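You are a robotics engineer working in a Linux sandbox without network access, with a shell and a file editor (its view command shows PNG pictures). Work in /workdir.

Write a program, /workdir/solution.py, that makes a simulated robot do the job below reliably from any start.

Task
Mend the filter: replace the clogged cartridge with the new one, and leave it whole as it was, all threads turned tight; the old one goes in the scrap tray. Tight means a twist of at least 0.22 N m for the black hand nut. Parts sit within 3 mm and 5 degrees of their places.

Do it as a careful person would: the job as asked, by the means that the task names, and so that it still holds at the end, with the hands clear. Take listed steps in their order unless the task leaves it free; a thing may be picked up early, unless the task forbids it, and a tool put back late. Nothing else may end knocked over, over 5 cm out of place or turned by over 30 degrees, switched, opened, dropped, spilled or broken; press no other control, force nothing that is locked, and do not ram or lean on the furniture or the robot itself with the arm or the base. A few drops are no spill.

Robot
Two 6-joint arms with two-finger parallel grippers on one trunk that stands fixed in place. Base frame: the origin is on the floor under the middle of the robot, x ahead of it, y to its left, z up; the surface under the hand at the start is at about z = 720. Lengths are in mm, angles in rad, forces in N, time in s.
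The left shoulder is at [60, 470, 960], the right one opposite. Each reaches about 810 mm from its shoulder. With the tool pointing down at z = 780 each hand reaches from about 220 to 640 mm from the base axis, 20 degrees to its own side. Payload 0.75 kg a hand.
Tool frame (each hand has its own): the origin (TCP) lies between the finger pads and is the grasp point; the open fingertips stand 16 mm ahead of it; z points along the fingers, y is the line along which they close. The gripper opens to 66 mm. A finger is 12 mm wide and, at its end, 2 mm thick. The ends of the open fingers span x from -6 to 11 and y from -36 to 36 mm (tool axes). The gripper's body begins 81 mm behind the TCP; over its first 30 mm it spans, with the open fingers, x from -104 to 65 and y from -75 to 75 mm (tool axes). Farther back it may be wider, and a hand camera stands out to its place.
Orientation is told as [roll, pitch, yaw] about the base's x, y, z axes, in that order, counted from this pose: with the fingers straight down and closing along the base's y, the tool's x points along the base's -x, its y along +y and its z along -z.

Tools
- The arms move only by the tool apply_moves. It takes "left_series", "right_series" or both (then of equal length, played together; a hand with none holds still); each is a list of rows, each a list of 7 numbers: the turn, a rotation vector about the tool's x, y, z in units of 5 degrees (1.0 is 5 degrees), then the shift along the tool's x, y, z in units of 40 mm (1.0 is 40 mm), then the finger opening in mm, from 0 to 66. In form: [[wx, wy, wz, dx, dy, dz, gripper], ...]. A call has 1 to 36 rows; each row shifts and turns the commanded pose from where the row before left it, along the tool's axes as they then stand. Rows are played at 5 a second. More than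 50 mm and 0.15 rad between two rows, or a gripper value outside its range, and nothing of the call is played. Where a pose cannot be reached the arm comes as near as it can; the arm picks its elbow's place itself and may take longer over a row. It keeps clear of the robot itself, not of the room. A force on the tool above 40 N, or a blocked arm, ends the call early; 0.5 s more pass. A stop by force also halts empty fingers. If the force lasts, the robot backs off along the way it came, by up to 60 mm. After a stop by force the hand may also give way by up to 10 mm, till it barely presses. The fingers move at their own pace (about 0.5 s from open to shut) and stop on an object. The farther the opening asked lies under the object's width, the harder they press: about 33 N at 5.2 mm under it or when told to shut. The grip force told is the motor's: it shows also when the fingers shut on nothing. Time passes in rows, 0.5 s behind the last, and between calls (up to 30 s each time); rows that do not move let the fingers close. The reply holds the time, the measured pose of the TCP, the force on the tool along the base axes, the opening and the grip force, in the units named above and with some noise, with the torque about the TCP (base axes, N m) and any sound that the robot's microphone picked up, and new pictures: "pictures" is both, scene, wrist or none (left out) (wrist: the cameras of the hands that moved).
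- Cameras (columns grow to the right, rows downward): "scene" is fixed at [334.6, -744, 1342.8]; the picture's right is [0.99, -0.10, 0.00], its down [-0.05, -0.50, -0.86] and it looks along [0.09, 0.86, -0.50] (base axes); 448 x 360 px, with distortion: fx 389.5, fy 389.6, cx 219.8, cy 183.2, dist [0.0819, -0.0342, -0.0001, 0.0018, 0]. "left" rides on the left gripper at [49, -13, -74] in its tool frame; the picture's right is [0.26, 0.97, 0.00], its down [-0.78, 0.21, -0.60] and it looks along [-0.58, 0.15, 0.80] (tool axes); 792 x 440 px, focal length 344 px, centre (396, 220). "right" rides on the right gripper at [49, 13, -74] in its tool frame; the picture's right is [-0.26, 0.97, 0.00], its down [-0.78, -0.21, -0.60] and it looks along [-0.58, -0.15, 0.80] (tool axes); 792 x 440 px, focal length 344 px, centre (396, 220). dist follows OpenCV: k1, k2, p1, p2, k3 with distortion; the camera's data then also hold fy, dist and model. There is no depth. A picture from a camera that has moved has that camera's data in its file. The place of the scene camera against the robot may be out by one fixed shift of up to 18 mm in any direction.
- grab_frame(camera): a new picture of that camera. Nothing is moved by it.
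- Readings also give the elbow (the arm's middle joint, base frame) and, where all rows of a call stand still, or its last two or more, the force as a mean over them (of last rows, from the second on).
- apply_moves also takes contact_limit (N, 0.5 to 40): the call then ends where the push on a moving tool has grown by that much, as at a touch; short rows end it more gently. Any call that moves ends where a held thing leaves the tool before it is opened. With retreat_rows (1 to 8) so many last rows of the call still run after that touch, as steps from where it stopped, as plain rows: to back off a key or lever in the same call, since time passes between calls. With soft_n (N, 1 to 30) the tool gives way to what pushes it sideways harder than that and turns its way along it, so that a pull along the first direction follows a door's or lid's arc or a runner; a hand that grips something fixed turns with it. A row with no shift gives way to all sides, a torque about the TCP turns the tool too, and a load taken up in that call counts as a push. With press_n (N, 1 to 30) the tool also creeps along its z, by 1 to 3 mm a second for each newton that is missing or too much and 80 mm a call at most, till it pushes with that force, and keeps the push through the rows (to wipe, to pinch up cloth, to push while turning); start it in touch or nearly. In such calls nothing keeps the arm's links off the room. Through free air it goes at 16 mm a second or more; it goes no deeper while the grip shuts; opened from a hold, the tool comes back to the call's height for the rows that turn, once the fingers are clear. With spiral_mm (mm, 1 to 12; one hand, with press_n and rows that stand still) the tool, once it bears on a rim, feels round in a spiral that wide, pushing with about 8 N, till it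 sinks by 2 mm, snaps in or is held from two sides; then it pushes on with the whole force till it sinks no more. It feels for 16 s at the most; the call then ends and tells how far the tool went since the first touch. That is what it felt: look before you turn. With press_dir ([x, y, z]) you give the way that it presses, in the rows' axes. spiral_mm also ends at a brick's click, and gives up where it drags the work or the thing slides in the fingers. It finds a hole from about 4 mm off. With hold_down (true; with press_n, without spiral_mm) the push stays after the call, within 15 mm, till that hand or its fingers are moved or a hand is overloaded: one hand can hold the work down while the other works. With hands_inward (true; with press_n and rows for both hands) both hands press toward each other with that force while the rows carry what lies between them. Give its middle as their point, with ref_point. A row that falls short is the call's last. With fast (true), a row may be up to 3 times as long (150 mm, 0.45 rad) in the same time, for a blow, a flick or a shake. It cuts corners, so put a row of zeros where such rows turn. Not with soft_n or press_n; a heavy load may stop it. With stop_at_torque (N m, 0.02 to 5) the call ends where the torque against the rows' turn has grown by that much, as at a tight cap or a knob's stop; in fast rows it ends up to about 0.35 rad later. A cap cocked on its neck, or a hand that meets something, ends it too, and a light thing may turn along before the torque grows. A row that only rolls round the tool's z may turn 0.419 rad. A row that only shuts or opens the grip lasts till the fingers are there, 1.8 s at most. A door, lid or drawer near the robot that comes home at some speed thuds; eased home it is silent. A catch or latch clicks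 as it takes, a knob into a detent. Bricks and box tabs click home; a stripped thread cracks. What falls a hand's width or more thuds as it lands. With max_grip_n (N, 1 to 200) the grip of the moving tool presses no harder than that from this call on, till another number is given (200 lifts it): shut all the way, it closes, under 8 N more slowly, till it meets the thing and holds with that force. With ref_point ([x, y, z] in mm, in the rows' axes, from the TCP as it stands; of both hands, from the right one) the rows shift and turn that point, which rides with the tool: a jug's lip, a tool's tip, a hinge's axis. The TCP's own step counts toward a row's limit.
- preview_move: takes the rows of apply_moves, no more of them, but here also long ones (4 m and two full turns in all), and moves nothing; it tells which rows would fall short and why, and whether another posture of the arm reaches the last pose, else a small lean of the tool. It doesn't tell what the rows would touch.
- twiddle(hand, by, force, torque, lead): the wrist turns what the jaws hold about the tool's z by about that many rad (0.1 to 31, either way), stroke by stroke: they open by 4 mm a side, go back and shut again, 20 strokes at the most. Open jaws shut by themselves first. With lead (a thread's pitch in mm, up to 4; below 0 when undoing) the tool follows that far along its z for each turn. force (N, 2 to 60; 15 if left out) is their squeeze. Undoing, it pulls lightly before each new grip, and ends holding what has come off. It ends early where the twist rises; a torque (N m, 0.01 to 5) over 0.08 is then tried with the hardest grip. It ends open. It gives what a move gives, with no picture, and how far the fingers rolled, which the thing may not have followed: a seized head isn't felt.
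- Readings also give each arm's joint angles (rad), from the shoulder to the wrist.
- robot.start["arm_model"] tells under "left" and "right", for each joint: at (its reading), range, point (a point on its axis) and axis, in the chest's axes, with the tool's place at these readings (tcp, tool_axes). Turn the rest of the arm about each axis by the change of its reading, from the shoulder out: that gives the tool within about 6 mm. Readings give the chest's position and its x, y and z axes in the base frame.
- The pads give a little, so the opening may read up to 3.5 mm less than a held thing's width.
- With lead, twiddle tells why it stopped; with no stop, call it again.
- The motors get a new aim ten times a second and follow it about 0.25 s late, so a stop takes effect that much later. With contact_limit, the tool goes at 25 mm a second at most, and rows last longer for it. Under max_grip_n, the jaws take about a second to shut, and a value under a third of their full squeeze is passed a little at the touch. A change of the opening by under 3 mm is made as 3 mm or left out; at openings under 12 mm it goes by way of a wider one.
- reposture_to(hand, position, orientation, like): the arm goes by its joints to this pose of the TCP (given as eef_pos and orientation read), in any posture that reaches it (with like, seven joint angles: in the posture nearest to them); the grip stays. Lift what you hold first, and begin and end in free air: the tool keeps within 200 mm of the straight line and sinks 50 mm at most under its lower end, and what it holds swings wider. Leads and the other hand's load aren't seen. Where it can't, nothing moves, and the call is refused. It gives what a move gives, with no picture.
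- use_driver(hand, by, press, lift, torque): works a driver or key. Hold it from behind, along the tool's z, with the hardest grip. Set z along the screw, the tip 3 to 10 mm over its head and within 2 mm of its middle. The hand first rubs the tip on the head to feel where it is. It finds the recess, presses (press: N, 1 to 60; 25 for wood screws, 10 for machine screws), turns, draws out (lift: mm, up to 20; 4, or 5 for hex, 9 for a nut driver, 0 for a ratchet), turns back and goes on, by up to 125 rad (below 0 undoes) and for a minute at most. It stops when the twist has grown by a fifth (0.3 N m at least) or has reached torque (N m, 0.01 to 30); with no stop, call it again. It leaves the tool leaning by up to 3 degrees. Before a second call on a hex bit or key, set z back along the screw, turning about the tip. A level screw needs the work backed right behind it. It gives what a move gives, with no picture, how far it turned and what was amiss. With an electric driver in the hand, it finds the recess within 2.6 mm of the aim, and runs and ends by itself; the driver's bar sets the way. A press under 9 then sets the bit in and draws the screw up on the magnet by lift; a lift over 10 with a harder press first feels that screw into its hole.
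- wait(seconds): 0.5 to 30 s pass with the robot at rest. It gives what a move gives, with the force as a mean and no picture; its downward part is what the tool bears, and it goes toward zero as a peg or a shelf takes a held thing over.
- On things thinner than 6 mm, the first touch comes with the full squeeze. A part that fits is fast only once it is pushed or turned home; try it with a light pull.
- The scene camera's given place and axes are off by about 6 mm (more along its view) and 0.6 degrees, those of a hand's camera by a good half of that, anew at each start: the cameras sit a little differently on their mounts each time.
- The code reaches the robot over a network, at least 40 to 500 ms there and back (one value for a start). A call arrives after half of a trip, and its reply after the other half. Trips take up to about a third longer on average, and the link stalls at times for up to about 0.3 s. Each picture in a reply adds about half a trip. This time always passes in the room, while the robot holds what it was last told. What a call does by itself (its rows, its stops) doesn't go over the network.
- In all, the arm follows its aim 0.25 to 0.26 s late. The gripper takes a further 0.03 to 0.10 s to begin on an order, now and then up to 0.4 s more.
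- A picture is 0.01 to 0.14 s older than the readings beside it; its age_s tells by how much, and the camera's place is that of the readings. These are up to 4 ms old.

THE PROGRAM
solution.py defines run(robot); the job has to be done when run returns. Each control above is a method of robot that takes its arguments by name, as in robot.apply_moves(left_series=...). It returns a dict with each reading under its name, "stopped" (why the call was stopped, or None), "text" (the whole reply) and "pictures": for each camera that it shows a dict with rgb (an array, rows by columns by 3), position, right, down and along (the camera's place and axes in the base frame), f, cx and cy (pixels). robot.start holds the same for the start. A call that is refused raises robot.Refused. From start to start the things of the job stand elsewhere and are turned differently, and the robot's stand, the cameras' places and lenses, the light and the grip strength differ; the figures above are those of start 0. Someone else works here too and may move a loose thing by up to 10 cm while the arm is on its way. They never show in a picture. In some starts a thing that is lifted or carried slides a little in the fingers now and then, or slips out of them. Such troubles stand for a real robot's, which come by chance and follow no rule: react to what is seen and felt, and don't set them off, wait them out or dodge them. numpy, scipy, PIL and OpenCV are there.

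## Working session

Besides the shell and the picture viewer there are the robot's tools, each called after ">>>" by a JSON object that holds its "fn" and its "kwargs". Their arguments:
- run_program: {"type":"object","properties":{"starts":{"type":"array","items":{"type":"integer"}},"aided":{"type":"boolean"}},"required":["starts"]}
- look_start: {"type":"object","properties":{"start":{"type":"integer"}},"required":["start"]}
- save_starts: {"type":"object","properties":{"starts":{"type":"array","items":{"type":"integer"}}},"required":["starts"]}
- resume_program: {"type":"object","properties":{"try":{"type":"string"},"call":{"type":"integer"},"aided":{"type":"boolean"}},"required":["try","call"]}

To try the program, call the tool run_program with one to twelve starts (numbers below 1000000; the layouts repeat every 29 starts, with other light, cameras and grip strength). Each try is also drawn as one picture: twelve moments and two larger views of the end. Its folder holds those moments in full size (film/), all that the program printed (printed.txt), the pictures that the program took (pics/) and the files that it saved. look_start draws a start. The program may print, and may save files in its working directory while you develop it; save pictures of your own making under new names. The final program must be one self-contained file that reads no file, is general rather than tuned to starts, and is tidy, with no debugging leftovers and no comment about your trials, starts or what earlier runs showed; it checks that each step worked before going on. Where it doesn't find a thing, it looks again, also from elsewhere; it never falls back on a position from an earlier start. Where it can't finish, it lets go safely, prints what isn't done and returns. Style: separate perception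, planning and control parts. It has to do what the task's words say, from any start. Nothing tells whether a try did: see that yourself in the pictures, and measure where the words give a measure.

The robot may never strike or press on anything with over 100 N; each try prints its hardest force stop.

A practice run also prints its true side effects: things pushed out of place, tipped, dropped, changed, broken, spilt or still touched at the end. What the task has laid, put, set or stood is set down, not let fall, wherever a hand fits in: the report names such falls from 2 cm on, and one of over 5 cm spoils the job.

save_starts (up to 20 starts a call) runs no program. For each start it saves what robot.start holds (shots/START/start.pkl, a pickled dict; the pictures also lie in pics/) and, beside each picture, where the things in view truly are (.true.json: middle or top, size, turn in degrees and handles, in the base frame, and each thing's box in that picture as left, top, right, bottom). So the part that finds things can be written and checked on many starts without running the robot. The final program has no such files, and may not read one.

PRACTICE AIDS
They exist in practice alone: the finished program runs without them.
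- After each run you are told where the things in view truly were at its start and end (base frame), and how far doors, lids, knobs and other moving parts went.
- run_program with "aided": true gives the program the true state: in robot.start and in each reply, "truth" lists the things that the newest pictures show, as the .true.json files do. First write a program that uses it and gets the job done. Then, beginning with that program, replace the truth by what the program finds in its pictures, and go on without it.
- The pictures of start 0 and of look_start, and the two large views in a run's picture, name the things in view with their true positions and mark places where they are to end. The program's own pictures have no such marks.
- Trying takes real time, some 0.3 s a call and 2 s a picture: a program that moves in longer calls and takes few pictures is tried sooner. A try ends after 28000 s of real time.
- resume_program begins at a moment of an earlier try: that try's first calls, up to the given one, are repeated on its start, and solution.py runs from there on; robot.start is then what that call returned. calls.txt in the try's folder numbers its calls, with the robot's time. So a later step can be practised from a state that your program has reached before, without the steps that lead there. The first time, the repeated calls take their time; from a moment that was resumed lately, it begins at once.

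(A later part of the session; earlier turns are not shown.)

>>> {"fn": "run_program", "kwargs": {"starts": [600136,600137,600138,600139,600140,600141,600142,600143,600144,600145,600146,600147]}}

```text
start 600136: the program ran to its end; ended at 715 s after 423 calls; force stops 0; side effects: none; picture: runs/063_start600136/film.png
truly, at the start (base frame, mm): water filter base middle [414.0, 44.0, 797.0], turned -68.0 degrees; new cartridge middle [599.0, -105.0, 770.0], turned 66.0 degrees; clear filter housing middle [390.0, 81.0, 805.0], turned -68.0 degrees; black hand nut middle [390.0, 81.0, 877.0], turned -68.0 degrees; clogged cartridge middle [390.0, 81.0, 804.0], turned -68.0 degrees; filter scrap top [610.0, 140.0, 724.0], turned -87.0 degrees; scrap tray middle [610.0, 140.0, 737.0], turned -87.0 degrees
truly, at the end (base frame, mm): water filter base middle [413.0, 44.0, 797.0], turned -67.0 degrees; new cartridge middle [389.0, 80.0, 804.0], turned 94.0 degrees; clear filter housing middle [389.0, 80.0, 805.0], turned -70.0 degrees; black hand nut middle [388.0, 80.0, 877.0], turned 87.0 degrees; clogged cartridge middle [614.0, 140.0, 774.0], turned -53.0 degrees; filter scrap top [610.0, 140.0, 724.0], turned -87.0 degrees
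The filter is mended.

start 600137: the program ran to its end; ended at 841 s after 490 calls; force stops 0; side effects: none; picture: runs/063_start600137/film.png
truly, at the start (base frame, mm): water filter base middle [439.0, -14.0, 797.0], turned -76.0 degrees; new cartridge middle [400.0, -295.0, 770.0], turned -80.0 degrees; clear filter housing middle [419.0, 25.0, 805.0], turned -76.0 degrees; black hand nut middle [419.0, 26.0, 877.0], turned -76.0 degrees; clogged cartridge middle [419.0, 25.0, 804.0], turned -76.0 degrees; filter scrap top [560.0, 190.0, 724.0], turned -87.0 degrees; scrap tray middle [560.0, 190.0, 737.0], turned -87.0 degrees
truly, at the end (base frame, mm): water filter base middle [436.0, -11.0, 797.0], turned -70.0 degrees; new cartridge middle [413.0, 26.0, 804.0], turned 160.0 degrees; clear filter housing middle [413.0, 26.0, 805.0], turned -65.0 degrees; black hand nut middle [413.0, 26.0, 877.0], turned 97.0 degrees; clogged cartridge middle [566.0, 187.0, 774.0], turned -49.0 degrees; filter scrap top [560.0, 190.0, 724.0], turned -87.0 degrees
Trouble: the old cartridge has slipped out of the fingers
The filter is mended.

start 600138: the program ran to its end; ended at 769 s after 401 calls; force stops 0; side effects: none; picture: runs/063_start600138/film.png
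truly, at the start (base frame, mm): water filter base middle [441.0, -273.0, 797.0], turned -122.0 degrees; new cartridge middle [529.0, -64.0, 770.0], turned -27.0 degrees; clear filter housing middle [456.0, -232.0, 805.0], turned -122.0 degrees; black hand nut middle [456.0, -232.0, 877.0], turned -122.0 degrees; clogged cartridge middle [456.0, -232.0, 804.0], turned -122.0 degrees; filter scrap top [610.0, 190.0, 724.0], turned -87.0 degrees
truly, at the end (base frame, mm): water filter base middle [444.0, -275.0, 797.0], turned -120.0 degrees; new cartridge middle [457.0, -234.0, 804.0], turned -41.0 degrees; clear filter housing middle [457.0, -234.0, 805.0], turned -118.0 degrees; black hand nut middle [458.0, -234.0, 877.0], turned 47.0 degrees; clogged cartridge middle [613.0, 189.0, 774.0], turned -67.0 degrees; filter scrap top [610.0, 190.0, 724.0], turned -87.0 degrees
The filter is mended.

start 600139: the program ran to its end; ended at 735 s after 418 calls; force stops 0; side effects: none; picture: runs/063_start600139/film.png
truly, at the start (base frame, mm): water filter base middle [346.0, -227.0, 797.0], turned -134.0 degrees; new cartridge middle [373.0, -46.0, 770.0], turned 110.0 degrees; clear filter housing middle [369.0, -190.0, 805.0], turned -134.0 degrees; black hand nut middle [369.0, -190.0, 877.0], turned -134.0 degrees; clogged cartridge middle [369.0, -190.0, 804.0], turned -134.0 degrees; filter scrap top [460.0, 140.0, 724.0], turned -87.0 degrees; scrap tray middle [460.0, 140.0, 737.0], turned -87.0 degrees; leaflet middle [648.0, -196.0, 853.0], turned -108.0 degrees
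truly, at the end (base frame, mm): water filter base middle [342.0, -230.0, 797.0], turned -139.0 degrees; new cartridge middle [369.0, -195.0, 804.0], turned 94.0 degrees; clear filter housing middle [369.0, -195.0, 805.0], turned -133.0 degrees; black hand nut middle [369.0, -195.0, 877.0], turned -22.0 degrees; clogged cartridge middle [464.0, 137.0, 774.0], turned -76.0 degrees; scrap tray middle [460.0, 140.0, 737.0], turned -87.0 degrees
The filter is mended.

start 600140: the program ran to its end; ended at 653 s after 377 calls; force stops 0; side effects: none; picture: runs/063_start600140/film.png
truly, at the start (base frame, mm): water filter base middle [334.0, -253.0, 797.0], turned -116.0 degrees; new cartridge middle [498.0, -166.0, 770.0], turned 131.0 degrees; clear filter housing middle [345.0, -211.0, 805.0], turned -116.0 degrees; black hand nut middle [345.0, -211.0, 877.0], turned -116.0 degrees; clogged cartridge middle [345.0, -211.0, 804.0], turned -116.0 degrees; filter scrap top [346.0, -22.0, 724.0], turned -87.0 degrees; scrap tray middle [346.0, -22.0, 737.0], turned -87.0 degrees
truly, at the end (base frame, mm): water filter base middle [334.0, -252.0, 797.0], turned -116.0 degrees; new cartridge middle [345.0, -210.0, 804.0], turned 136.0 degrees; clear filter housing middle [345.0, -209.0, 805.0], turned -117.0 degrees; black hand nut middle [345.0, -210.0, 877.0], turned 22.0 degrees; clogged cartridge middle [347.0, -20.0, 774.0], turned -104.0 degrees; filter scrap top [346.0, -22.0, 724.0], turned -87.0 degrees
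The filter is mended.

start 600141: the program ran to its end; ended at 761 s after 456 calls; force stops 0; side effects: none; picture: runs/063_start600141/film.png
truly, at the start (base frame, mm): water filter base middle [507.0, 69.0, 797.0], turned -136.0 degrees; new cartridge middle [561.0, -261.0, 770.0], turned 149.0 degrees; clear filter housing middle [531.0, 105.0, 805.0], turned -136.0 degrees; black hand nut middle [531.0, 105.0, 877.0], turned -136.0 degrees; clogged cartridge middle [531.0, 105.0, 804.0], turned -136.0 degrees; filter scrap top [610.0, 290.0, 724.0], turned -87.0 degrees; scrap tray middle [610.0, 290.0, 737.0], turned -87.0 degrees
truly, at the end (base frame, mm): water filter base middle [507.0, 68.0, 797.0], turned -130.0 degrees; new cartridge middle [528.0, 106.0, 804.0], turned -94.0 degrees; clear filter housing middle [528.0, 107.0, 805.0], turned -129.0 degrees; black hand nut middle [528.0, 106.0, 877.0], turned 81.0 degrees; clogged cartridge middle [610.0, 290.0, 774.0], turned -138.0 degrees; filter scrap top [610.0, 290.0, 724.0], turned -87.0 degrees
The filter is mended.

start 600142: the program ran to its end; ended at 750 s after 386 calls; force stops 0; side effects: none; picture: runs/063_start600142/film.png
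truly, at the start (base frame, mm): water filter base middle [359.0, -20.0, 797.0], turned -134.0 degrees; new cartridge middle [451.0, -216.0, 770.0], turned 165.0 degrees; clear filter housing middle [382.0, 17.0, 805.0], turned -134.0 degrees; black hand nut middle [382.0, 17.0, 877.0], turned -134.0 degrees; clogged cartridge middle [382.0, 17.0, 804.0], turned -134.0 degrees; filter scrap top [560.0, 190.0, 724.0], turned -87.0 degrees; scrap tray middle [560.0, 190.0, 737.0], turned -87.0 degrees
truly, at the end (base frame, mm): water filter base middle [360.0, -20.0, 797.0], turned -131.0 degrees; new cartridge middle [382.0, 19.0, 804.0], turned -174.0 degrees; clear filter housing middle [382.0, 18.0, 805.0], turned -132.0 degrees; black hand nut middle [382.0, 19.0, 877.0], turned 26.0 degrees; clogged cartridge middle [563.0, 189.0, 774.0], turned -91.0 degrees
The filter is mended.

start 600143: the program ran to its end; ended at 719 s after 398 calls; force stops 0; side effects: none; picture: runs/063_start600143/film.png
truly, at the start (base frame, mm): water filter base middle [401.0, -185.0, 797.0], turned -116.0 degrees; new cartridge middle [536.0, -413.0, 770.0], turned 149.0 degrees; clear filter housing middle [412.0, -143.0, 805.0], turned -116.0 degrees; black hand nut middle [412.0, -143.0, 877.0], turned -116.0 degrees; clogged cartridge middle [412.0, -143.0, 804.0], turned -116.0 degrees; filter scrap top [510.0, 140.0, 724.0], turned -87.0 degrees; scrap tray middle [510.0, 140.0, 737.0], turned -87.0 degrees; leaflet middle [730.0, 4.0, 853.0], turned -82.0 degrees
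truly, at the end (base frame, mm): water filter base middle [400.0, -183.0, 797.0], turned -119.0 degrees; new cartridge middle [412.0, -141.0, 804.0], turned -176.0 degrees; clear filter housing middle [412.0, -141.0, 805.0], turned -124.0 degrees; black hand nut middle [412.0, -141.0, 877.0], turned 6.0 degrees; clogged cartridge middle [513.0, 140.0, 774.0], turned -176.0 degrees; scrap tray middle [510.0, 140.0, 737.0], turned -87.0 degrees
The filter is mended.

start 600144: the program ran to its end; ended at 774 s after 449 calls; force stops 0; side effects: none; picture: runs/063_start600144/film.png
truly, at the start (base frame, mm): water filter base middle [441.0, 5.0, 797.0], turned -110.0 degrees; new cartridge middle [511.0, -210.0, 770.0], turned -101.0 degrees; clear filter housing middle [447.0, 49.0, 805.0], turned -110.0 degrees; black hand nut middle [447.0, 49.0, 877.0], turned -110.0 degrees; clogged cartridge middle [447.0, 49.0, 804.0], turned -110.0 degrees; filter scrap top [560.0, 290.0, 724.0], turned -87.0 degrees
truly, at the end (base frame, mm): water filter base middle [434.0, 9.0, 797.0], turned -113.0 degrees; new cartridge middle [442.0, 52.0, 804.0], turned -76.0 degrees; clear filter housing middle [443.0, 52.0, 805.0], turned -110.0 degrees; black hand nut middle [443.0, 52.0, 877.0], turned 56.0 degrees; clogged cartridge middle [563.0, 290.0, 774.0], turned -67.0 degrees; scrap tray middle [560.0, 290.0, 737.0], turned -87.0 degrees
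The filter is mended.

start 600145: the program ran to its end; ended at 843 s after 409 calls; force stops 0; side effects: none; picture: runs/063_start600145/film.png
truly, at the start (base frame, mm): water filter base middle [396.0, -88.0, 797.0], turned -77.0 degrees; new cartridge middle [547.0, -131.0, 770.0], turned 50.0 degrees; clear filter housing middle [377.0, -48.0, 805.0], turned -77.0 degrees; black hand nut middle [377.0, -48.0, 877.0], turned -77.0 degrees; clogged cartridge middle [377.0, -48.0, 804.0], turned -77.0 degrees; filter scrap top [560.0, 240.0, 724.0], turned -87.0 degrees; scrap tray middle [560.0, 240.0, 737.0], turned -87.0 degrees
truly, at the end (base frame, mm): water filter base middle [390.0, -88.0, 797.0], turned -76.0 degrees; new cartridge middle [371.0, -49.0, 804.0], turned 69.0 degrees; clear filter housing middle [372.0, -49.0, 805.0], turned -75.0 degrees; black hand nut middle [371.0, -49.0, 877.0], turned 70.0 degrees; clogged cartridge middle [563.0, 239.0, 774.0], turned -46.0 degrees; filter scrap top [560.0, 240.0, 724.0], turned -87.0 degrees; scrap tray middle [560.0, 240.0, 737.0], turned -87.0 degrees
The filter is mended.

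start 600146: the program ran to its end; ended at 795 s after 413 calls; force stops 0; side effects: none; picture: runs/063_start600146/film.png
truly, at the start (base frame, mm): water filter base middle [361.0, -37.0, 797.0], turned -113.0 degrees; new cartridge middle [523.0, -115.0, 770.0], turned 85.0 degrees; clear filter housing middle [369.0, 6.0, 805.0], turned -113.0 degrees; black hand nut middle [369.0, 6.0, 877.0], turned -113.0 degrees; clogged cartridge middle [369.0, 6.0, 804.0], turned -113.0 degrees; filter scrap top [560.0, 90.0, 724.0], turned -87.0 degrees; scrap tray middle [560.0, 90.0, 737.0], turned -87.0 degrees
truly, at the end (base frame, mm): water filter base middle [360.0, -32.0, 797.0], turned -114.0 degrees; new cartridge middle [369.0, 11.0, 804.0], turned 107.0 degrees; clear filter housing middle [369.0, 11.0, 805.0], turned -116.0 degrees; black hand nut middle [368.0, 11.0, 877.0], turned 50.0 degrees; clogged cartridge middle [563.0, 90.0, 774.0], turned -86.0 degrees; filter scrap top [560.0, 90.0, 724.0], turned -87.0 degrees
The filter is mended.

start 600147: the program ran to its end; ended at 760 s after 421 calls; force stops 0; side effects: none; picture: runs/063_start600147/film.png
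truly, at the start (base frame, mm): water filter base middle [406.0, 13.0, 797.0], turned -126.0 degrees; new cartridge middle [532.0, -149.0, 770.0], turned -138.0 degrees; clear filter housing middle [423.0, 53.0, 805.0], turned -126.0 degrees; black hand nut middle [423.0, 53.0, 877.0], turned -126.0 degrees; clogged cartridge middle [423.0, 53.0, 804.0], turned -126.0 degrees; filter scrap top [560.0, 290.0, 724.0], turned -87.0 degrees
truly, at the end (base frame, mm): water filter base middle [398.0, 21.0, 797.0], turned -132.0 degrees; new cartridge middle [421.0, 58.0, 804.0], turned -124.0 degrees; clear filter housing middle [421.0, 58.0, 805.0], turned -134.0 degrees; black hand nut middle [420.0, 59.0, 877.0], turned 20.0 degrees; clogged cartridge middle [561.0, 289.0, 774.0], turned -79.0 degrees; filter scrap top [560.0, 290.0, 724.0], turned -87.0 degrees; scrap tray middle [560.0, 290.0, 737.0], turned -87.0 degrees
The filter is mended.
```

View /workdir/runs/063_start600137/film.png

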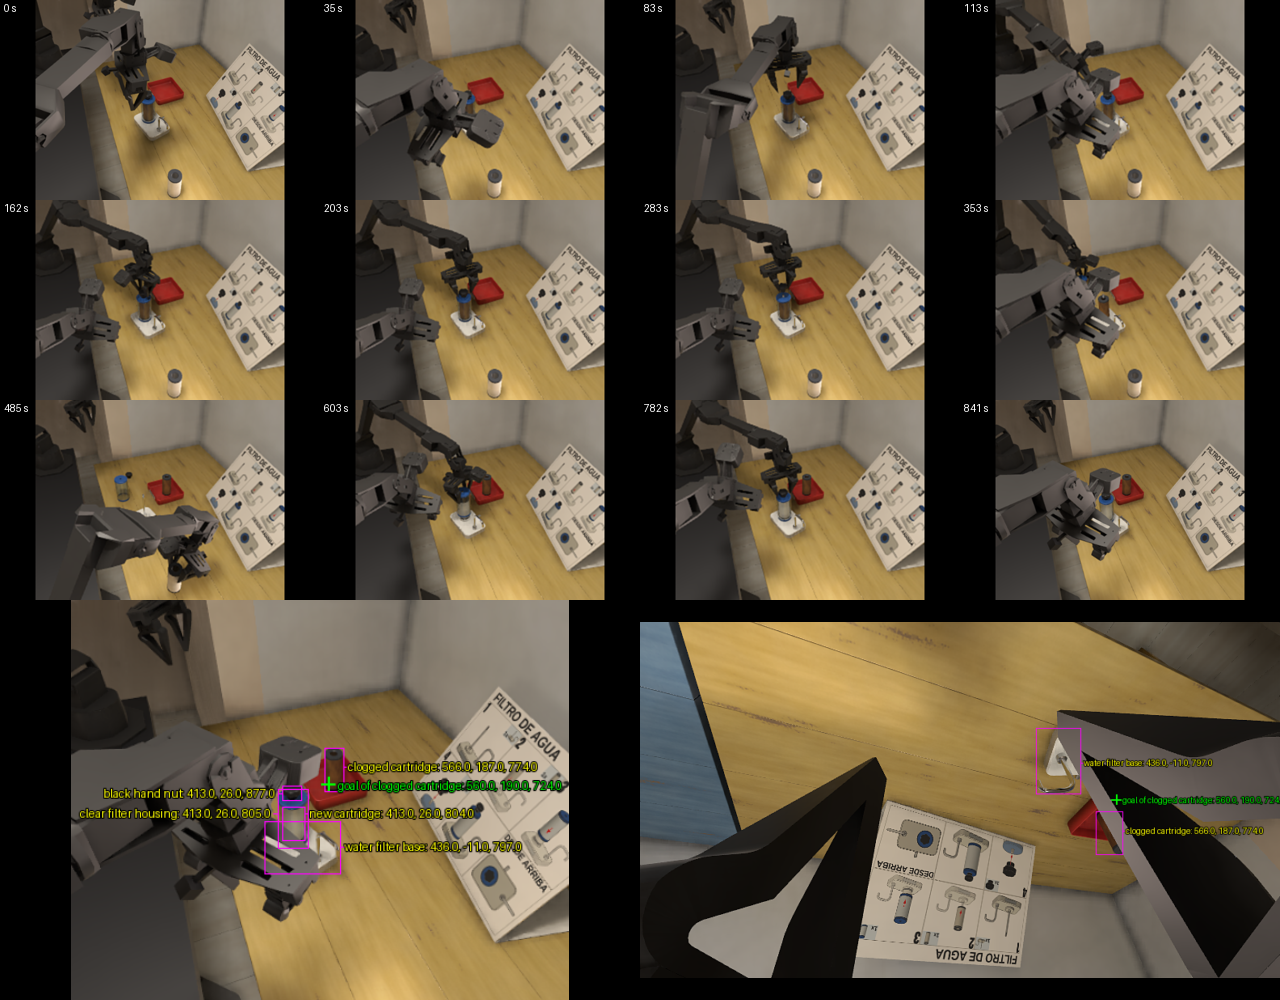

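```bash
cd /workdir; md5sum solution.py bak/final_1230g.py runs/063_start600147/solution.py; grep -nEi "#.*(start [0-9]|trial|run [0-9]|earlier|debug|todo)|open\(|pickle|truth|sleep" solution.py; echo checked
```

```text
74bb498aaa475f54f41564d9f90f1766  solution.py
74bb498aaa475f54f41564d9f90f1766  bak/final_1230g.py
74bb498aaa475f54f41564d9f90f1766  runs/063_start600147/solution.py
checked
```

>>> {"fn": "run_program", "kwargs": {"starts": [600153,600154,600155,600156,600157,600158,600159,600160,600161,600162,600163,600164]}}

```text
start 600153: the program ran to its end; ended at 955 s after 485 calls; force stops 0; side effects: none; picture: runs/064_start600153/film.png
truly, at the start (base frame, mm): water filter base middle [456.0, -157.0, 797.0], turned -98.0 degrees; new cartridge middle [687.0, -171.0, 770.0], turned 7.0 degrees; clear filter housing middle [454.0, -113.0, 805.0], turned -98.0 degrees; black hand nut middle [454.0, -113.0, 877.0], turned -98.0 degrees; clogged cartridge middle [454.0, -113.0, 804.0], turned -98.0 degrees; filter scrap top [610.0, 140.0, 724.0], turned -87.0 degrees
truly, at the end (base frame, mm): water filter base middle [454.0, -154.0, 797.0], turned -99.0 degrees; new cartridge middle [452.0, -111.0, 804.0], turned 151.0 degrees; clear filter housing middle [452.0, -111.0, 805.0], turned -104.0 degrees; black hand nut middle [452.0, -111.0, 877.0], turned 67.0 degrees; clogged cartridge middle [612.0, 141.0, 774.0], turned -69.0 degrees; filter scrap top [610.0, 140.0, 724.0], turned -87.0 degrees
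Trouble: the new cartridge has slipped out of the fingers
Trouble: the new cartridge has slipped out of the fingers
The filter is mended.

start 600154: the program ran to its end; ended at 862 s after 436 calls; force stops 0; side effects: none; picture: runs/064_start600154/film.png
truly, at the start (base frame, mm): water filter base middle [367.0, -34.0, 797.0], turned -77.0 degrees; new cartridge middle [504.0, -272.0, 770.0], turned -164.0 degrees; clear filter housing middle [349.0, 5.0, 805.0], turned -77.0 degrees; black hand nut middle [349.0, 5.0, 877.0], turned -77.0 degrees; clogged cartridge middle [349.0, 5.0, 804.0], turned -77.0 degrees; filter scrap top [560.0, 190.0, 724.0], turned -87.0 degrees; scrap tray middle [560.0, 190.0, 737.0], turned -87.0 degrees
truly, at the end (base frame, mm): water filter base middle [360.0, -27.0, 797.0], turned -77.0 degrees; new cartridge middle [341.0, 13.0, 804.0], turned -128.0 degrees; clear filter housing middle [342.0, 12.0, 805.0], turned -79.0 degrees; black hand nut middle [341.0, 12.0, 877.0], turned 84.0 degrees; clogged cartridge middle [562.0, 190.0, 774.0], turned -49.0 degrees; filter scrap top [560.0, 190.0, 724.0], turned -87.0 degrees
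The filter is mended.

start 600155: the program ran to its end; ended at 738 s after 434 calls; force stops 0; side effects: none; picture: runs/064_start600155/film.png
truly, at the start (base frame, mm): water filter base middle [504.0, -175.0, 797.0], turned -76.0 degrees; new cartridge middle [315.0, -67.0, 770.0], turned 46.0 degrees; clear filter housing middle [485.0, -136.0, 805.0], turned -76.0 degrees; black hand nut middle [485.0, -136.0, 877.0], turned -76.0 degrees; clogged cartridge middle [485.0, -136.0, 804.0], turned -76.0 degrees; filter scrap top [560.0, 190.0, 724.0], turned -87.0 degrees
truly, at the end (base frame, mm): water filter base middle [507.0, -175.0, 797.0], turned -71.0 degrees; new cartridge middle [485.0, -138.0, 804.0], turned 35.0 degrees; clear filter housing middle [485.0, -138.0, 805.0], turned -61.0 degrees; black hand nut middle [485.0, -137.0, 877.0], turned 69.0 degrees; clogged cartridge middle [564.0, 190.0, 774.0], turned -39.0 degrees
The filter is mended.

start 600156: the program ran to its end; ended at 719 s after 433 calls; force stops 0; side effects: none; picture: runs/064_start600156/film.png
truly, at the start (base frame, mm): water filter base middle [436.0, -91.0, 797.0], turned -117.0 degrees; new cartridge middle [578.0, -118.0, 770.0], turned 101.0 degrees; clear filter housing middle [448.0, -49.0, 805.0], turned -117.0 degrees; black hand nut middle [448.0, -49.0, 877.0], turned -117.0 degrees; clogged cartridge middle [448.0, -49.0, 804.0], turned -117.0 degrees; filter scrap top [610.0, 140.0, 724.0], turned -87.0 degrees
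truly, at the end (base frame, mm): water filter base middle [434.0, -93.0, 797.0], turned -120.0 degrees; new cartridge middle [447.0, -51.0, 804.0], turned 106.0 degrees; clear filter housing middle [447.0, -51.0, 805.0], turned -122.0 degrees; black hand nut middle [448.0, -52.0, 877.0], turned 31.0 degrees; clogged cartridge middle [612.0, 140.0, 774.0], turned -92.0 degrees
The filter is mended.

start 600157: the program ran to its end; ended at 764 s after 412 calls; force stops 0; side effects: none; picture: runs/064_start600157/film.png
truly, at the start (base frame, mm): water filter base middle [434.0, 51.0, 797.0], turned -76.0 degrees; new cartridge middle [611.0, -107.0, 770.0], turned -146.0 degrees; clear filter housing middle [415.0, 91.0, 805.0], turned -76.0 degrees; black hand nut middle [415.0, 91.0, 877.0], turned -76.0 degrees; clogged cartridge middle [415.0, 91.0, 804.0], turned -76.0 degrees; filter scrap top [610.0, 240.0, 724.0], turned -87.0 degrees
truly, at the end (base frame, mm): water filter base middle [433.0, 57.0, 797.0], turned -87.0 degrees; new cartridge middle [423.0, 99.0, 804.0], turned -134.0 degrees; clear filter housing middle [423.0, 99.0, 805.0], turned -107.0 degrees; black hand nut middle [422.0, 99.0, 877.0], turned 66.0 degrees; clogged cartridge middle [610.0, 240.0, 774.0], turned -53.0 degrees; filter scrap top [610.0, 240.0, 724.0], turned -87.0 degrees
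The filter is mended.

start 600158: the program ran to its end; ended at 839 s after 399 calls; force stops 0; side effects: none; picture: runs/064_start600158/film.png
truly, at the start (base frame, mm): water filter base middle [388.0, -73.0, 797.0], turned -86.0 degrees; new cartridge middle [464.0, -262.0, 770.0], turned -143.0 degrees; clear filter housing middle [376.0, -31.0, 805.0], turned -86.0 degrees; black hand nut middle [376.0, -31.0, 877.0], turned -86.0 degrees; clogged cartridge middle [376.0, -31.0, 804.0], turned -86.0 degrees; filter scrap top [560.0, 140.0, 724.0], turned -87.0 degrees; scrap tray middle [560.0, 140.0, 737.0], turned -87.0 degrees
truly, at the end (base frame, mm): water filter base middle [387.0, -73.0, 797.0], turned -87.0 degrees; new cartridge middle [375.0, -31.0, 804.0], turned -115.0 degrees; clear filter housing middle [376.0, -31.0, 805.0], turned -87.0 degrees; black hand nut middle [376.0, -30.0, 877.0], turned 55.0 degrees; clogged cartridge middle [564.0, 139.0, 774.0], turned -53.0 degrees
The filter is mended.

start 600159: the program ran to its end; ended at 796 s after 442 calls; force stops 0; side effects: none; picture: runs/064_start600159/film.png
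truly, at the start (base frame, mm): water filter base middle [435.0, 21.0, 797.0], turned -98.0 degrees; new cartridge middle [541.0, -156.0, 770.0], turned -56.0 degrees; clear filter housing middle [432.0, 65.0, 805.0], turned -98.0 degrees; black hand nut middle [432.0, 65.0, 877.0], turned -98.0 degrees; clogged cartridge middle [432.0, 65.0, 804.0], turned -98.0 degrees; filter scrap top [560.0, 290.0, 724.0], turned -87.0 degrees
truly, at the end (base frame, mm): water filter base middle [437.0, 23.0, 797.0], turned -102.0 degrees; new cartridge middle [437.0, 67.0, 804.0], turned -32.0 degrees; clear filter housing middle [437.0, 67.0, 805.0], turned -107.0 degrees; black hand nut middle [438.0, 67.0, 877.0], turned 5.0 degrees; clogged cartridge middle [563.0, 290.0, 774.0], turned -68.0 degrees; filter scrap top [560.0, 290.0, 724.0], turned -87.0 degrees; scrap tray middle [560.0, 290.0, 737.0], turned -87.0 degrees
Trouble: the housing has slipped out of the fingers
The filter is mended.

start 600160: the program ran to its end; ended at 794 s after 426 calls; force stops 0; side effects: none; picture: runs/064_start600160/film.png
truly, at the start (base frame, mm): water filter base middle [511.0, 73.0, 797.0], turned -122.0 degrees; new cartridge middle [413.0, -91.0, 770.0], turned -1.0 degrees; clear filter housing middle [526.0, 114.0, 805.0], turned -122.0 degrees; black hand nut middle [526.0, 114.0, 877.0], turned -122.0 degrees; clogged cartridge middle [526.0, 114.0, 804.0], turned -122.0 degrees; filter scrap top [610.0, 290.0, 724.0], turned -87.0 degrees
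truly, at the end (base frame, mm): water filter base middle [507.0, 76.0, 797.0], turned -121.0 degrees; new cartridge middle [521.0, 118.0, 804.0], turned 20.0 degrees; clear filter housing middle [522.0, 117.0, 805.0], turned -114.0 degrees; black hand nut middle [522.0, 117.0, 877.0], turned 75.0 degrees; clogged cartridge middle [613.0, 288.0, 774.0], turned -68.0 degrees; filter scrap top [610.0, 290.0, 724.0], turned -87.0 degrees
The filter is mended.

start 600161: the program ran to its end; ended at 641 s after 322 calls; force stops 0; side effects: none; picture: runs/064_start600161/film.png
truly, at the start (base frame, mm): water filter base middle [465.0, 19.0, 797.0], turned -78.0 degrees; new cartridge middle [453.0, -216.0, 770.0], turned -22.0 degrees; clear filter housing middle [447.0, 59.0, 805.0], turned -78.0 degrees; black hand nut middle [447.0, 59.0, 877.0], turned -78.0 degrees; clogged cartridge middle [447.0, 59.0, 804.0], turned -78.0 degrees; filter scrap top [510.0, 290.0, 724.0], turned -87.0 degrees; scrap tray middle [510.0, 290.0, 737.0], turned -87.0 degrees
truly, at the end (base frame, mm): water filter base middle [453.0, 30.0, 797.0], turned -78.0 degrees; new cartridge middle [436.0, 70.0, 804.0], turned 147.0 degrees; clear filter housing middle [311.0, 232.0, 779.0], turned -85.0 degrees; black hand nut middle [441.0, 502.0, 733.0], turned 29.0 degrees; clogged cartridge middle [514.0, 289.0, 774.0], turned -67.0 degrees; filter scrap top [510.0, 290.0, 724.0], turned -87.0 degrees; scrap tray middle [510.0, 290.0, 737.0], turned -87.0 degrees; leaflet middle [763.0, -8.0, 853.0], turned -86.0 degrees
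Trouble: the new cartridge has slipped out of the fingers
Trouble: a pose is out of the right arm's reach
Trouble: a pose is out of the right arm's reach
Trouble: a pose is out of the right arm's reach
Trouble: a pose is out of the right arm's reach
Trouble: a pose is out of the right arm's reach
Trouble: a pose is out of the right arm's reach
Trouble: a pose is out of the right arm's reach
Trouble in getting the right hand clear: a pose is out of the right arm's reach
Trouble in getting the right hand clear: a pose is out of the right arm's reach
Not done: put the new cartridge in; put the housing on; do the nut up tight; put the filter back in its place; get the hands clear.

start 600162: the program ran to its end; ended at 726 s after 415 calls; force stops 0; side effects: none; picture: runs/064_start600162/film.png
truly, at the start (base frame, mm): water filter base middle [396.0, 8.0, 797.0], turned -113.0 degrees; new cartridge middle [539.0, -143.0, 770.0], turned 178.0 degrees; clear filter housing middle [405.0, 50.0, 805.0], turned -113.0 degrees; black hand nut middle [405.0, 50.0, 877.0], turned -113.0 degrees; clogged cartridge middle [405.0, 50.0, 804.0], turned -113.0 degrees; filter scrap top [510.0, 240.0, 724.0], turned -87.0 degrees; scrap tray middle [510.0, 240.0, 737.0], turned -87.0 degrees
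truly, at the end (base frame, mm): water filter base middle [392.0, 11.0, 797.0], turned -115.0 degrees; new cartridge middle [402.0, 54.0, 804.0], turned -161.0 degrees; clear filter housing middle [402.0, 54.0, 805.0], turned -123.0 degrees; black hand nut middle [402.0, 53.0, 877.0], turned 10.0 degrees; clogged cartridge middle [513.0, 240.0, 774.0], turned -97.0 degrees; filter scrap top [510.0, 240.0, 724.0], turned -87.0 degrees; scrap tray middle [510.0, 240.0, 737.0], turned -87.0 degrees
The filter is mended.

start 600163: the program ran to its end; ended at 858 s after 461 calls; force stops 0; side effects: none; picture: runs/064_start600163/film.png
truly, at the start (base frame, mm): water filter base middle [425.0, -204.0, 797.0], turned -60.0 degrees; new cartridge middle [616.0, -230.0, 770.0], turned -1.0 degrees; clear filter housing middle [396.0, -172.0, 805.0], turned -60.0 degrees; black hand nut middle [396.0, -172.0, 877.0], turned -60.0 degrees; clogged cartridge middle [396.0, -172.0, 804.0], turned -60.0 degrees; filter scrap top [560.0, 140.0, 724.0], turned -87.0 degrees
truly, at the end (base frame, mm): water filter base middle [423.0, -203.0, 797.0], turned -59.0 degrees; new cartridge middle [394.0, -172.0, 804.0], turned 34.0 degrees; clear filter housing middle [394.0, -172.0, 805.0], turned -59.0 degrees; black hand nut middle [393.0, -172.0, 877.0], turned 62.0 degrees; clogged cartridge middle [562.0, 142.0, 774.0], turned 80.0 degrees; filter scrap top [560.0, 140.0, 724.0], turned -87.0 degrees
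Trouble: the old cartridge does not come to stand
The filter is mended.

start 600164: the program ran to its end; ended at 684 s after 396 calls; force stops 0; side effects: none; picture: runs/064_start600164/film.png
truly, at the start (base frame, mm): water filter base middle [440.0, -132.0, 797.0], turned -73.0 degrees; new cartridge middle [688.0, -212.0, 770.0], turned 33.0 degrees; clear filter housing middle [419.0, -94.0, 805.0], turned -73.0 degrees; black hand nut middle [419.0, -94.0, 877.0], turned -73.0 degrees; clogged cartridge middle [419.0, -94.0, 804.0], turned -73.0 degrees; filter scrap top [610.0, 190.0, 724.0], turned -87.0 degrees
truly, at the end (base frame, mm): water filter base middle [438.0, -131.0, 797.0], turned -73.0 degrees; new cartridge middle [417.0, -93.0, 804.0], turned 73.0 degrees; clear filter housing middle [417.0, -93.0, 805.0], turned -76.0 degrees; black hand nut middle [417.0, -93.0, 877.0], turned 59.0 degrees; clogged cartridge middle [614.0, 189.0, 774.0], turned -34.0 degrees
The filter is mended.
```

View /workdir/runs/064_start600161/film.png

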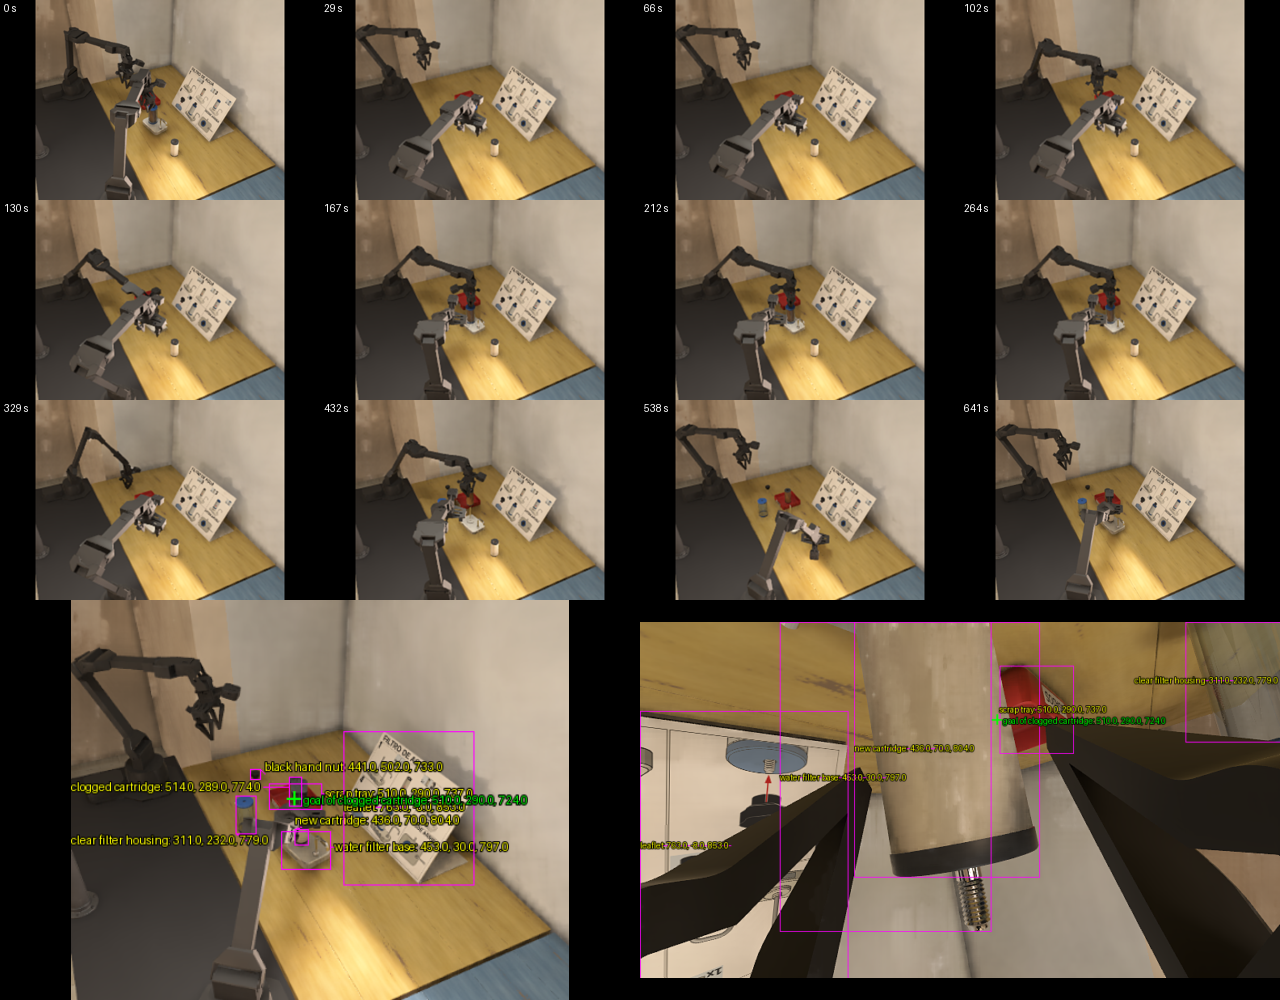

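```bash
cd /workdir; cat src/50_control.py; tail -75 runs/064_start600161/calls.txt | tr '\n' ';'; ls runs/064_start600161/pics | tail -24 | tr '\n' ' '
```

```text
# ======================================================================================
# Control: soft joints with friction, driven to true poses
# ======================================================================================

def line(start, end, step=25.0, turn=0.12):
    """Poses along a straight way, without its start."""
    change = difference(start, end)
    count = int(max(np.linalg.norm(change[:3]) / step, np.linalg.norm(change[3:]) / turn)) + 1
    return [blend(start, end, (k + 1) / count) for k in range(count)]


def row_poses(start, end):
    """A step, cut into as many rows as the robot needs for it."""
    only_rolls = np.abs(difference(start, end)[:5]).max() < 1e-6
    return line(start, end, 42, 0.415 if only_rolls else 0.148)


class Arm:
    """Sends one arm its rows. The command leads the wanted angles by the joints' sag and friction."""

    SCATTER = np.array([1.0, 2.5, 3.0, 1.2, 3.0, 2.0]) / 1000  # of where a joint comes to rest
    EASING = np.array([0.5, 3.0, 2.5, 0.5, 2.0, 0.0]) / 1000  # so much less friction shows in a short move
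    SAG = np.array([0, 38, 0, 0, 60, 0]) / 1e6  # rad for each mm of lever, under the arm's own weight
    GIVE = np.array([0, 3.1, 2.5, 0, 13, 0]) / 1e6  # the same, for each newton at the tool

    def __init__(self, rig, side):
        self.rig, self.side, self.hand = rig, side, rig.scene.hands[side]
        self.friction = np.array([2.5, 14.0, 6.0, 2.8, 3.8, 2.2]) / 1000
        self.bias = np.zeros(6)
        self.doubt = np.tile(np.diag([1.0, 0.4]), (6, 1, 1))  # of each joint's bias and friction, in scatters
        self.opening = 66.0
        self.command, self.command_known = None, False

    def value(self, name):
        return self.rig.reply[f"{self.side}_{name}"]

    def joints(self):
        return self.hand.linkage.reading

    def tool_reading(self):
        turn = Rotation.from_euler("xyz", self.value("orientation")).as_matrix() @ FINGERS_DOWN
        return pose(self.value("eef_pos"), turn)

    def commanded(self, joints, lead=0.0, push=0.0):
        """The pose to command for the joints to rest at these angles, bearing down with a push."""
        tool, screws = forward(joints)
        levers = -(screws[2] + np.cross(screws[3:].T, apply(tool, UP * -110))[:, 2])
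        sag = levers * (self.SAG - push * self.GIVE) + [0, 0, 0.009, 0, 0, 0] + self.bias
        return pose(SHOULDER[self.side]) @ forward(joints - sag + lead)[0]

    def synchronise(self):
        """Rows count from the commanded pose, which is not told: set it to a known one, without moving."""
        command = self.commanded(self.joints())
        orientation = Rotation.from_matrix(command[:3, :3] @ FINGERS_DOWN).as_euler("xyz")
        try:
            self.rig.call("reposture_to", hand=self.side, position=command[:3, 3].tolist(),
                          orientation=orientation.tolist(), like=list(self.value("joint angles")))
            self.command_known = True
        except self.rig.robot.Refused:
            self.command_known = False
        if self.command_known or self.command is None:
            self.command = command

    def play(self, commands, **options):
        """Plays commanded poses as rows. Returns why the robot stopped early, or None."""
        steps = [step for start, end in zip([self.command] + commands, commands) for step in row_poses(start, end)]
        for first in range(0, len(steps), 36):
            chunk = steps[first:first + 36]
            changes = [difference(start, end) for start, end in zip([self.command] + chunk, chunk)]
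            rows = [np.r_[change[3:] / np.radians(5), change[:3] / 40, self.opening].round(6).tolist()
                    for change in changes]
            stopped = self.rig.call("apply_moves", **{self.side + "_series": rows}, **options)["stopped"]
            self.command = self.commanded(self.joints()) if stopped else chunk[-1]
            self.command_known &= not stopped
            self.rig.check_loads()
            if stopped and "torque" not in stopped:
                raise Trouble(f"the {self.side} arm was stopped: {stopped}")
            if stopped:
                return stopped
        return None

    def drive(self, waypoints, free=True, push=0.0, strained=False, **options):
        """Takes the joints through sets of angles, one in each row; then takes their strain off, unless it is to stay.

        A move through free air teaches the arm's model.
        """
        start = joints = self.joints()
        strain, commands = np.zeros(6), []
        for wanted in [start] * (2 if push else 0) + waypoints:
            strain = np.clip(strain + (wanted - joints) / 0.0012, -1, 1)
            joints, way = wanted, np.trunc(strain)
            way[1] = way[1] or np.sign(push)
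            friction = np.maximum(self.friction - self.EASING * np.exp(-np.abs(joints - start) / 0.015), 0)
            commands.append(self.commanded(joints, way * friction, push))
        stopped = self.play(commands + commands[-1:] * 2 + ([] if strained else [self.commanded(joints)]), **options)
        if free and not stopped:
            self.learn(self.joints() - joints, way)
        return stopped

    def learn(self, missed, way):
        """Recursive least squares for the bias and the friction of each joint that has just moved."""
        self.command_known &= bool((np.abs(missed) < 6 * self.SCATTER).all())
        missed = np.clip(missed, -3 * self.SCATTER, 3 * self.SCATTER)
        for joint in np.flatnonzero(way):
            row, doubt = np.array([1.0, -way[joint]]), self.doubt[joint] + np.diag([0.025, 0.001])
            gain = doubt @ row / (1 + row @ doubt @ row)
            self.doubt[joint] = doubt - np.outer(gain, row @ doubt)
            self.bias[joint] += gain[0] * missed[joint]
            self.friction[joint] = max(self.friction[joint] + gain[1] * missed[joint], 0.001)

    def follow(self, path, **options):
        """Moves the true tool through the poses."""
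        if not reachable(self.hand, *path, slack=0.08):
            raise Trouble(f"a pose is out of the {self.side} arm's reach")
        return self.drive([self.hand.reading_for(tool) for tool in path], **options)

    def move(self, tool, step=25.0, **options):
        return self.follow(line(self.hand.pose(), tool, step), **options)

    def roll(self, angle, pace=0.41, **options):
        """Turns the last joint alone, by about so much in each row. A stop on torque needs such plain rows."""
        angles = np.linspace(0, angle, int(abs(angle) / pace) + 2)[1:]
        return self.play([self.command @ pose(turn=UP * part) for part in angles], **options)

    def error(self, tool, point=(0, 0, 0)):
        """How far a point of the tool is from where it would be at the given pose."""
        return apply(self.hand.pose(), point) - apply(tool, point)

    def settle(self, tool, sideways=1.2, upright=2.5, point=(0, 0, 0), tries=5):
        """Nudges a point of the tool to within tolerance, with as few joints as will do. Returns whether it is."""
        scale = np.array([sideways, sideways, upright, 0.015, 0.015, 0.04])
        for attempt in range(tries + 1):
            now = self.hand.pose()
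            miss = np.r_[-self.error(tool, point), rotvec(tool[:3, :3] @ now[:3, :3].T)] / scale
            settled = np.hypot(*miss[:2]) < 1 and np.abs(miss).max() < 1
            if settled or attempt == tries:
                return settled
            motions = adjoint(pose(-apply(now, point))) @ self.hand.linkage.motions() / scale[:, None]
            for joints in ([0], [0, 4], [0, 1, 4], [0, 1, 2, 3, 4, 5]):
                step = np.eye(6)[:, joints] @ np.linalg.lstsq(motions[:, joints], miss, rcond=None)[0]
                if (np.abs(motions @ step - miss) < [0.4, 0.4, 0.8, 0.8, 0.8, 0.8]).all():
                    break
            self.drive([self.joints() + step])

    def press(self, force):
        """Bears straight down for a moment. Returns how far the tool has sunk."""
        before = self.hand.position()[2]
        self.drive([self.joints()], free=False, push=force)
        return before - self.hand.position()[2]

    def bear_down(self, force):
        """Bears straight down until the arm is relaxed or moved."""
        self.drive([self.joints()], free=False, push=force, strained=True)

    def lower(self, tool, due, step=4.5):
        """Goes down to a pose in short steps. Returns whether something has stopped the tool above it.

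        The stop is due at some height over the pose. An earlier one may be mere friction, so it is pushed harder.
        """
        for _ in range(40):
            height = self.error(tool)[2]
            if height < 3:
                return False
            self.follow([raised(tool, height - step)], free=False)
            if height - self.error(tool)[2] < 0.5 * step and self.press(8) < 3:
                if self.error(tool)[2] < due + 2 or self.press(16) < 2.5:
                    break
        return True

    def relax(self):
        self.play([self.commanded(self.joints())])

    def twist(self):
        """The torque against the tool's rolling about its own axis, as the motors tell it."""
        return -self.tool_reading()[:3, 2] @ self.value("wrist_torque")

    def fingers(self, opening):
        self.opening = float(opening)
        self.play([self.command] * 2)
        return self.hand.gap


class Rig:
    """The robot: passes calls on and feeds their readings and pictures to the scene."""

    def __init__(self, robot):
        self.robot, self.scene, self.reply = robot, Scene(), robot.start
        self.arms = {side: Arm(self, side) for side in HANDS}
        self.take(robot.start)

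    def take(self, reply):
        self.reply = reply
        for arm in self.arms.values():
            arm.hand.read(arm.tool_reading())
            arm.hand.gap = float(arm.value("finger_gap"))

    def call(self, name, **arguments):
        self.take(getattr(self.robot, name)(**arguments))
        return self.reply

    def check_loads(self):
        for arm in self.arms.values():
            load = self.scene.load(arm.hand)
            if load and arm.hand.gap < WIDTH[load.name] - 12:
                self.scene.forget(load)
                raise Lost(load, "has slipped out of the fingers")

    def view(self, arm):
        return self.scene.view(arm.side, self.robot.grab_frame(camera=arm.side)["pictures"][arm.side])
248 524.5 s apply_moves;249 524.9 s grab_frame;250 527.5 s apply_moves;251 527.9 s grab_frame;252 529.9 s apply_moves;253 532.1 s apply_moves;254 534.2 s apply_moves;255 535.8 s apply_moves;256 538.0 s apply_moves;257 538.4 s grab_frame;258 540.4 s reposture_to;259 548.6 s apply_moves;260 552.5 s apply_moves;261 552.9 s grab_frame;262 556.1 s apply_moves;263 556.5 s grab_frame;264 558.7 s apply_moves;265 559.1 s grab_frame;266 559.9 s grab_frame;267 562.1 s apply_moves;268 563.8 s apply_moves;269 565.5 s apply_moves;270 567.3 s apply_moves;271 569.0 s apply_moves;272 570.8 s apply_moves;273 573.7 s apply_moves;274 574.1 s grab_frame;275 575.1 s grab_frame;276 577.4 s apply_moves;277 579.1 s apply_moves;278 580.8 s apply_moves;279 582.5 s apply_moves;280 584.2 s apply_moves;281 585.9 s apply_moves;282 588.2 s apply_moves;283 590.3 s apply_moves;284 592.0 s apply_moves;285 594.1 s apply_moves;286 594.7 s grab_frame;287 595.6 s grab_frame;288 597.1 s apply_moves;289 598.7 s apply_moves;290 599.9 s reposture_to;291 601.2 s apply_moves;292 602.3 s reposture_to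;293 603.6 s apply_moves;294 604.8 s reposture_to;295 606.1 s apply_moves;296 607.3 s reposture_to;297 608.6 s apply_moves;298 609.8 s reposture_to;299 611.1 s apply_moves;300 612.4 s reposture_to;301 613.7 s apply_moves;302 614.9 s reposture_to;303 616.2 s apply_moves;304 617.3 s reposture_to;305 618.6 s apply_moves;306 619.7 s reposture_to;307 621.1 s apply_moves;308 622.2 s reposture_to;309 623.5 s apply_moves;310 624.6 s reposture_to;311 625.9 s apply_moves;312 627.1 s reposture_to;313 628.4 s apply_moves;314 629.5 s reposture_to;315 630.9 s apply_moves;316 633.6 s apply_moves;317 634.8 s reposture_to;318 636.0 s apply_moves;319 637.2 s reposture_to;320 638.5 s apply_moves;321 639.6 s reposture_to;322 641.0 s apply_moves;287_right.json 287_right.png 290_right.json 290_right.png 292_right.json 292_right.png 299_right.json 299_right.png 303_right.json 303_right.png 305_left.json 305_left.png 307_right.json 307_right.png 308_left.json 308_left.png 317_right.json 317_right.png 318_left.json 318_left.png 329_right.json 329_right.png 330_left.json 330_left.png 
```

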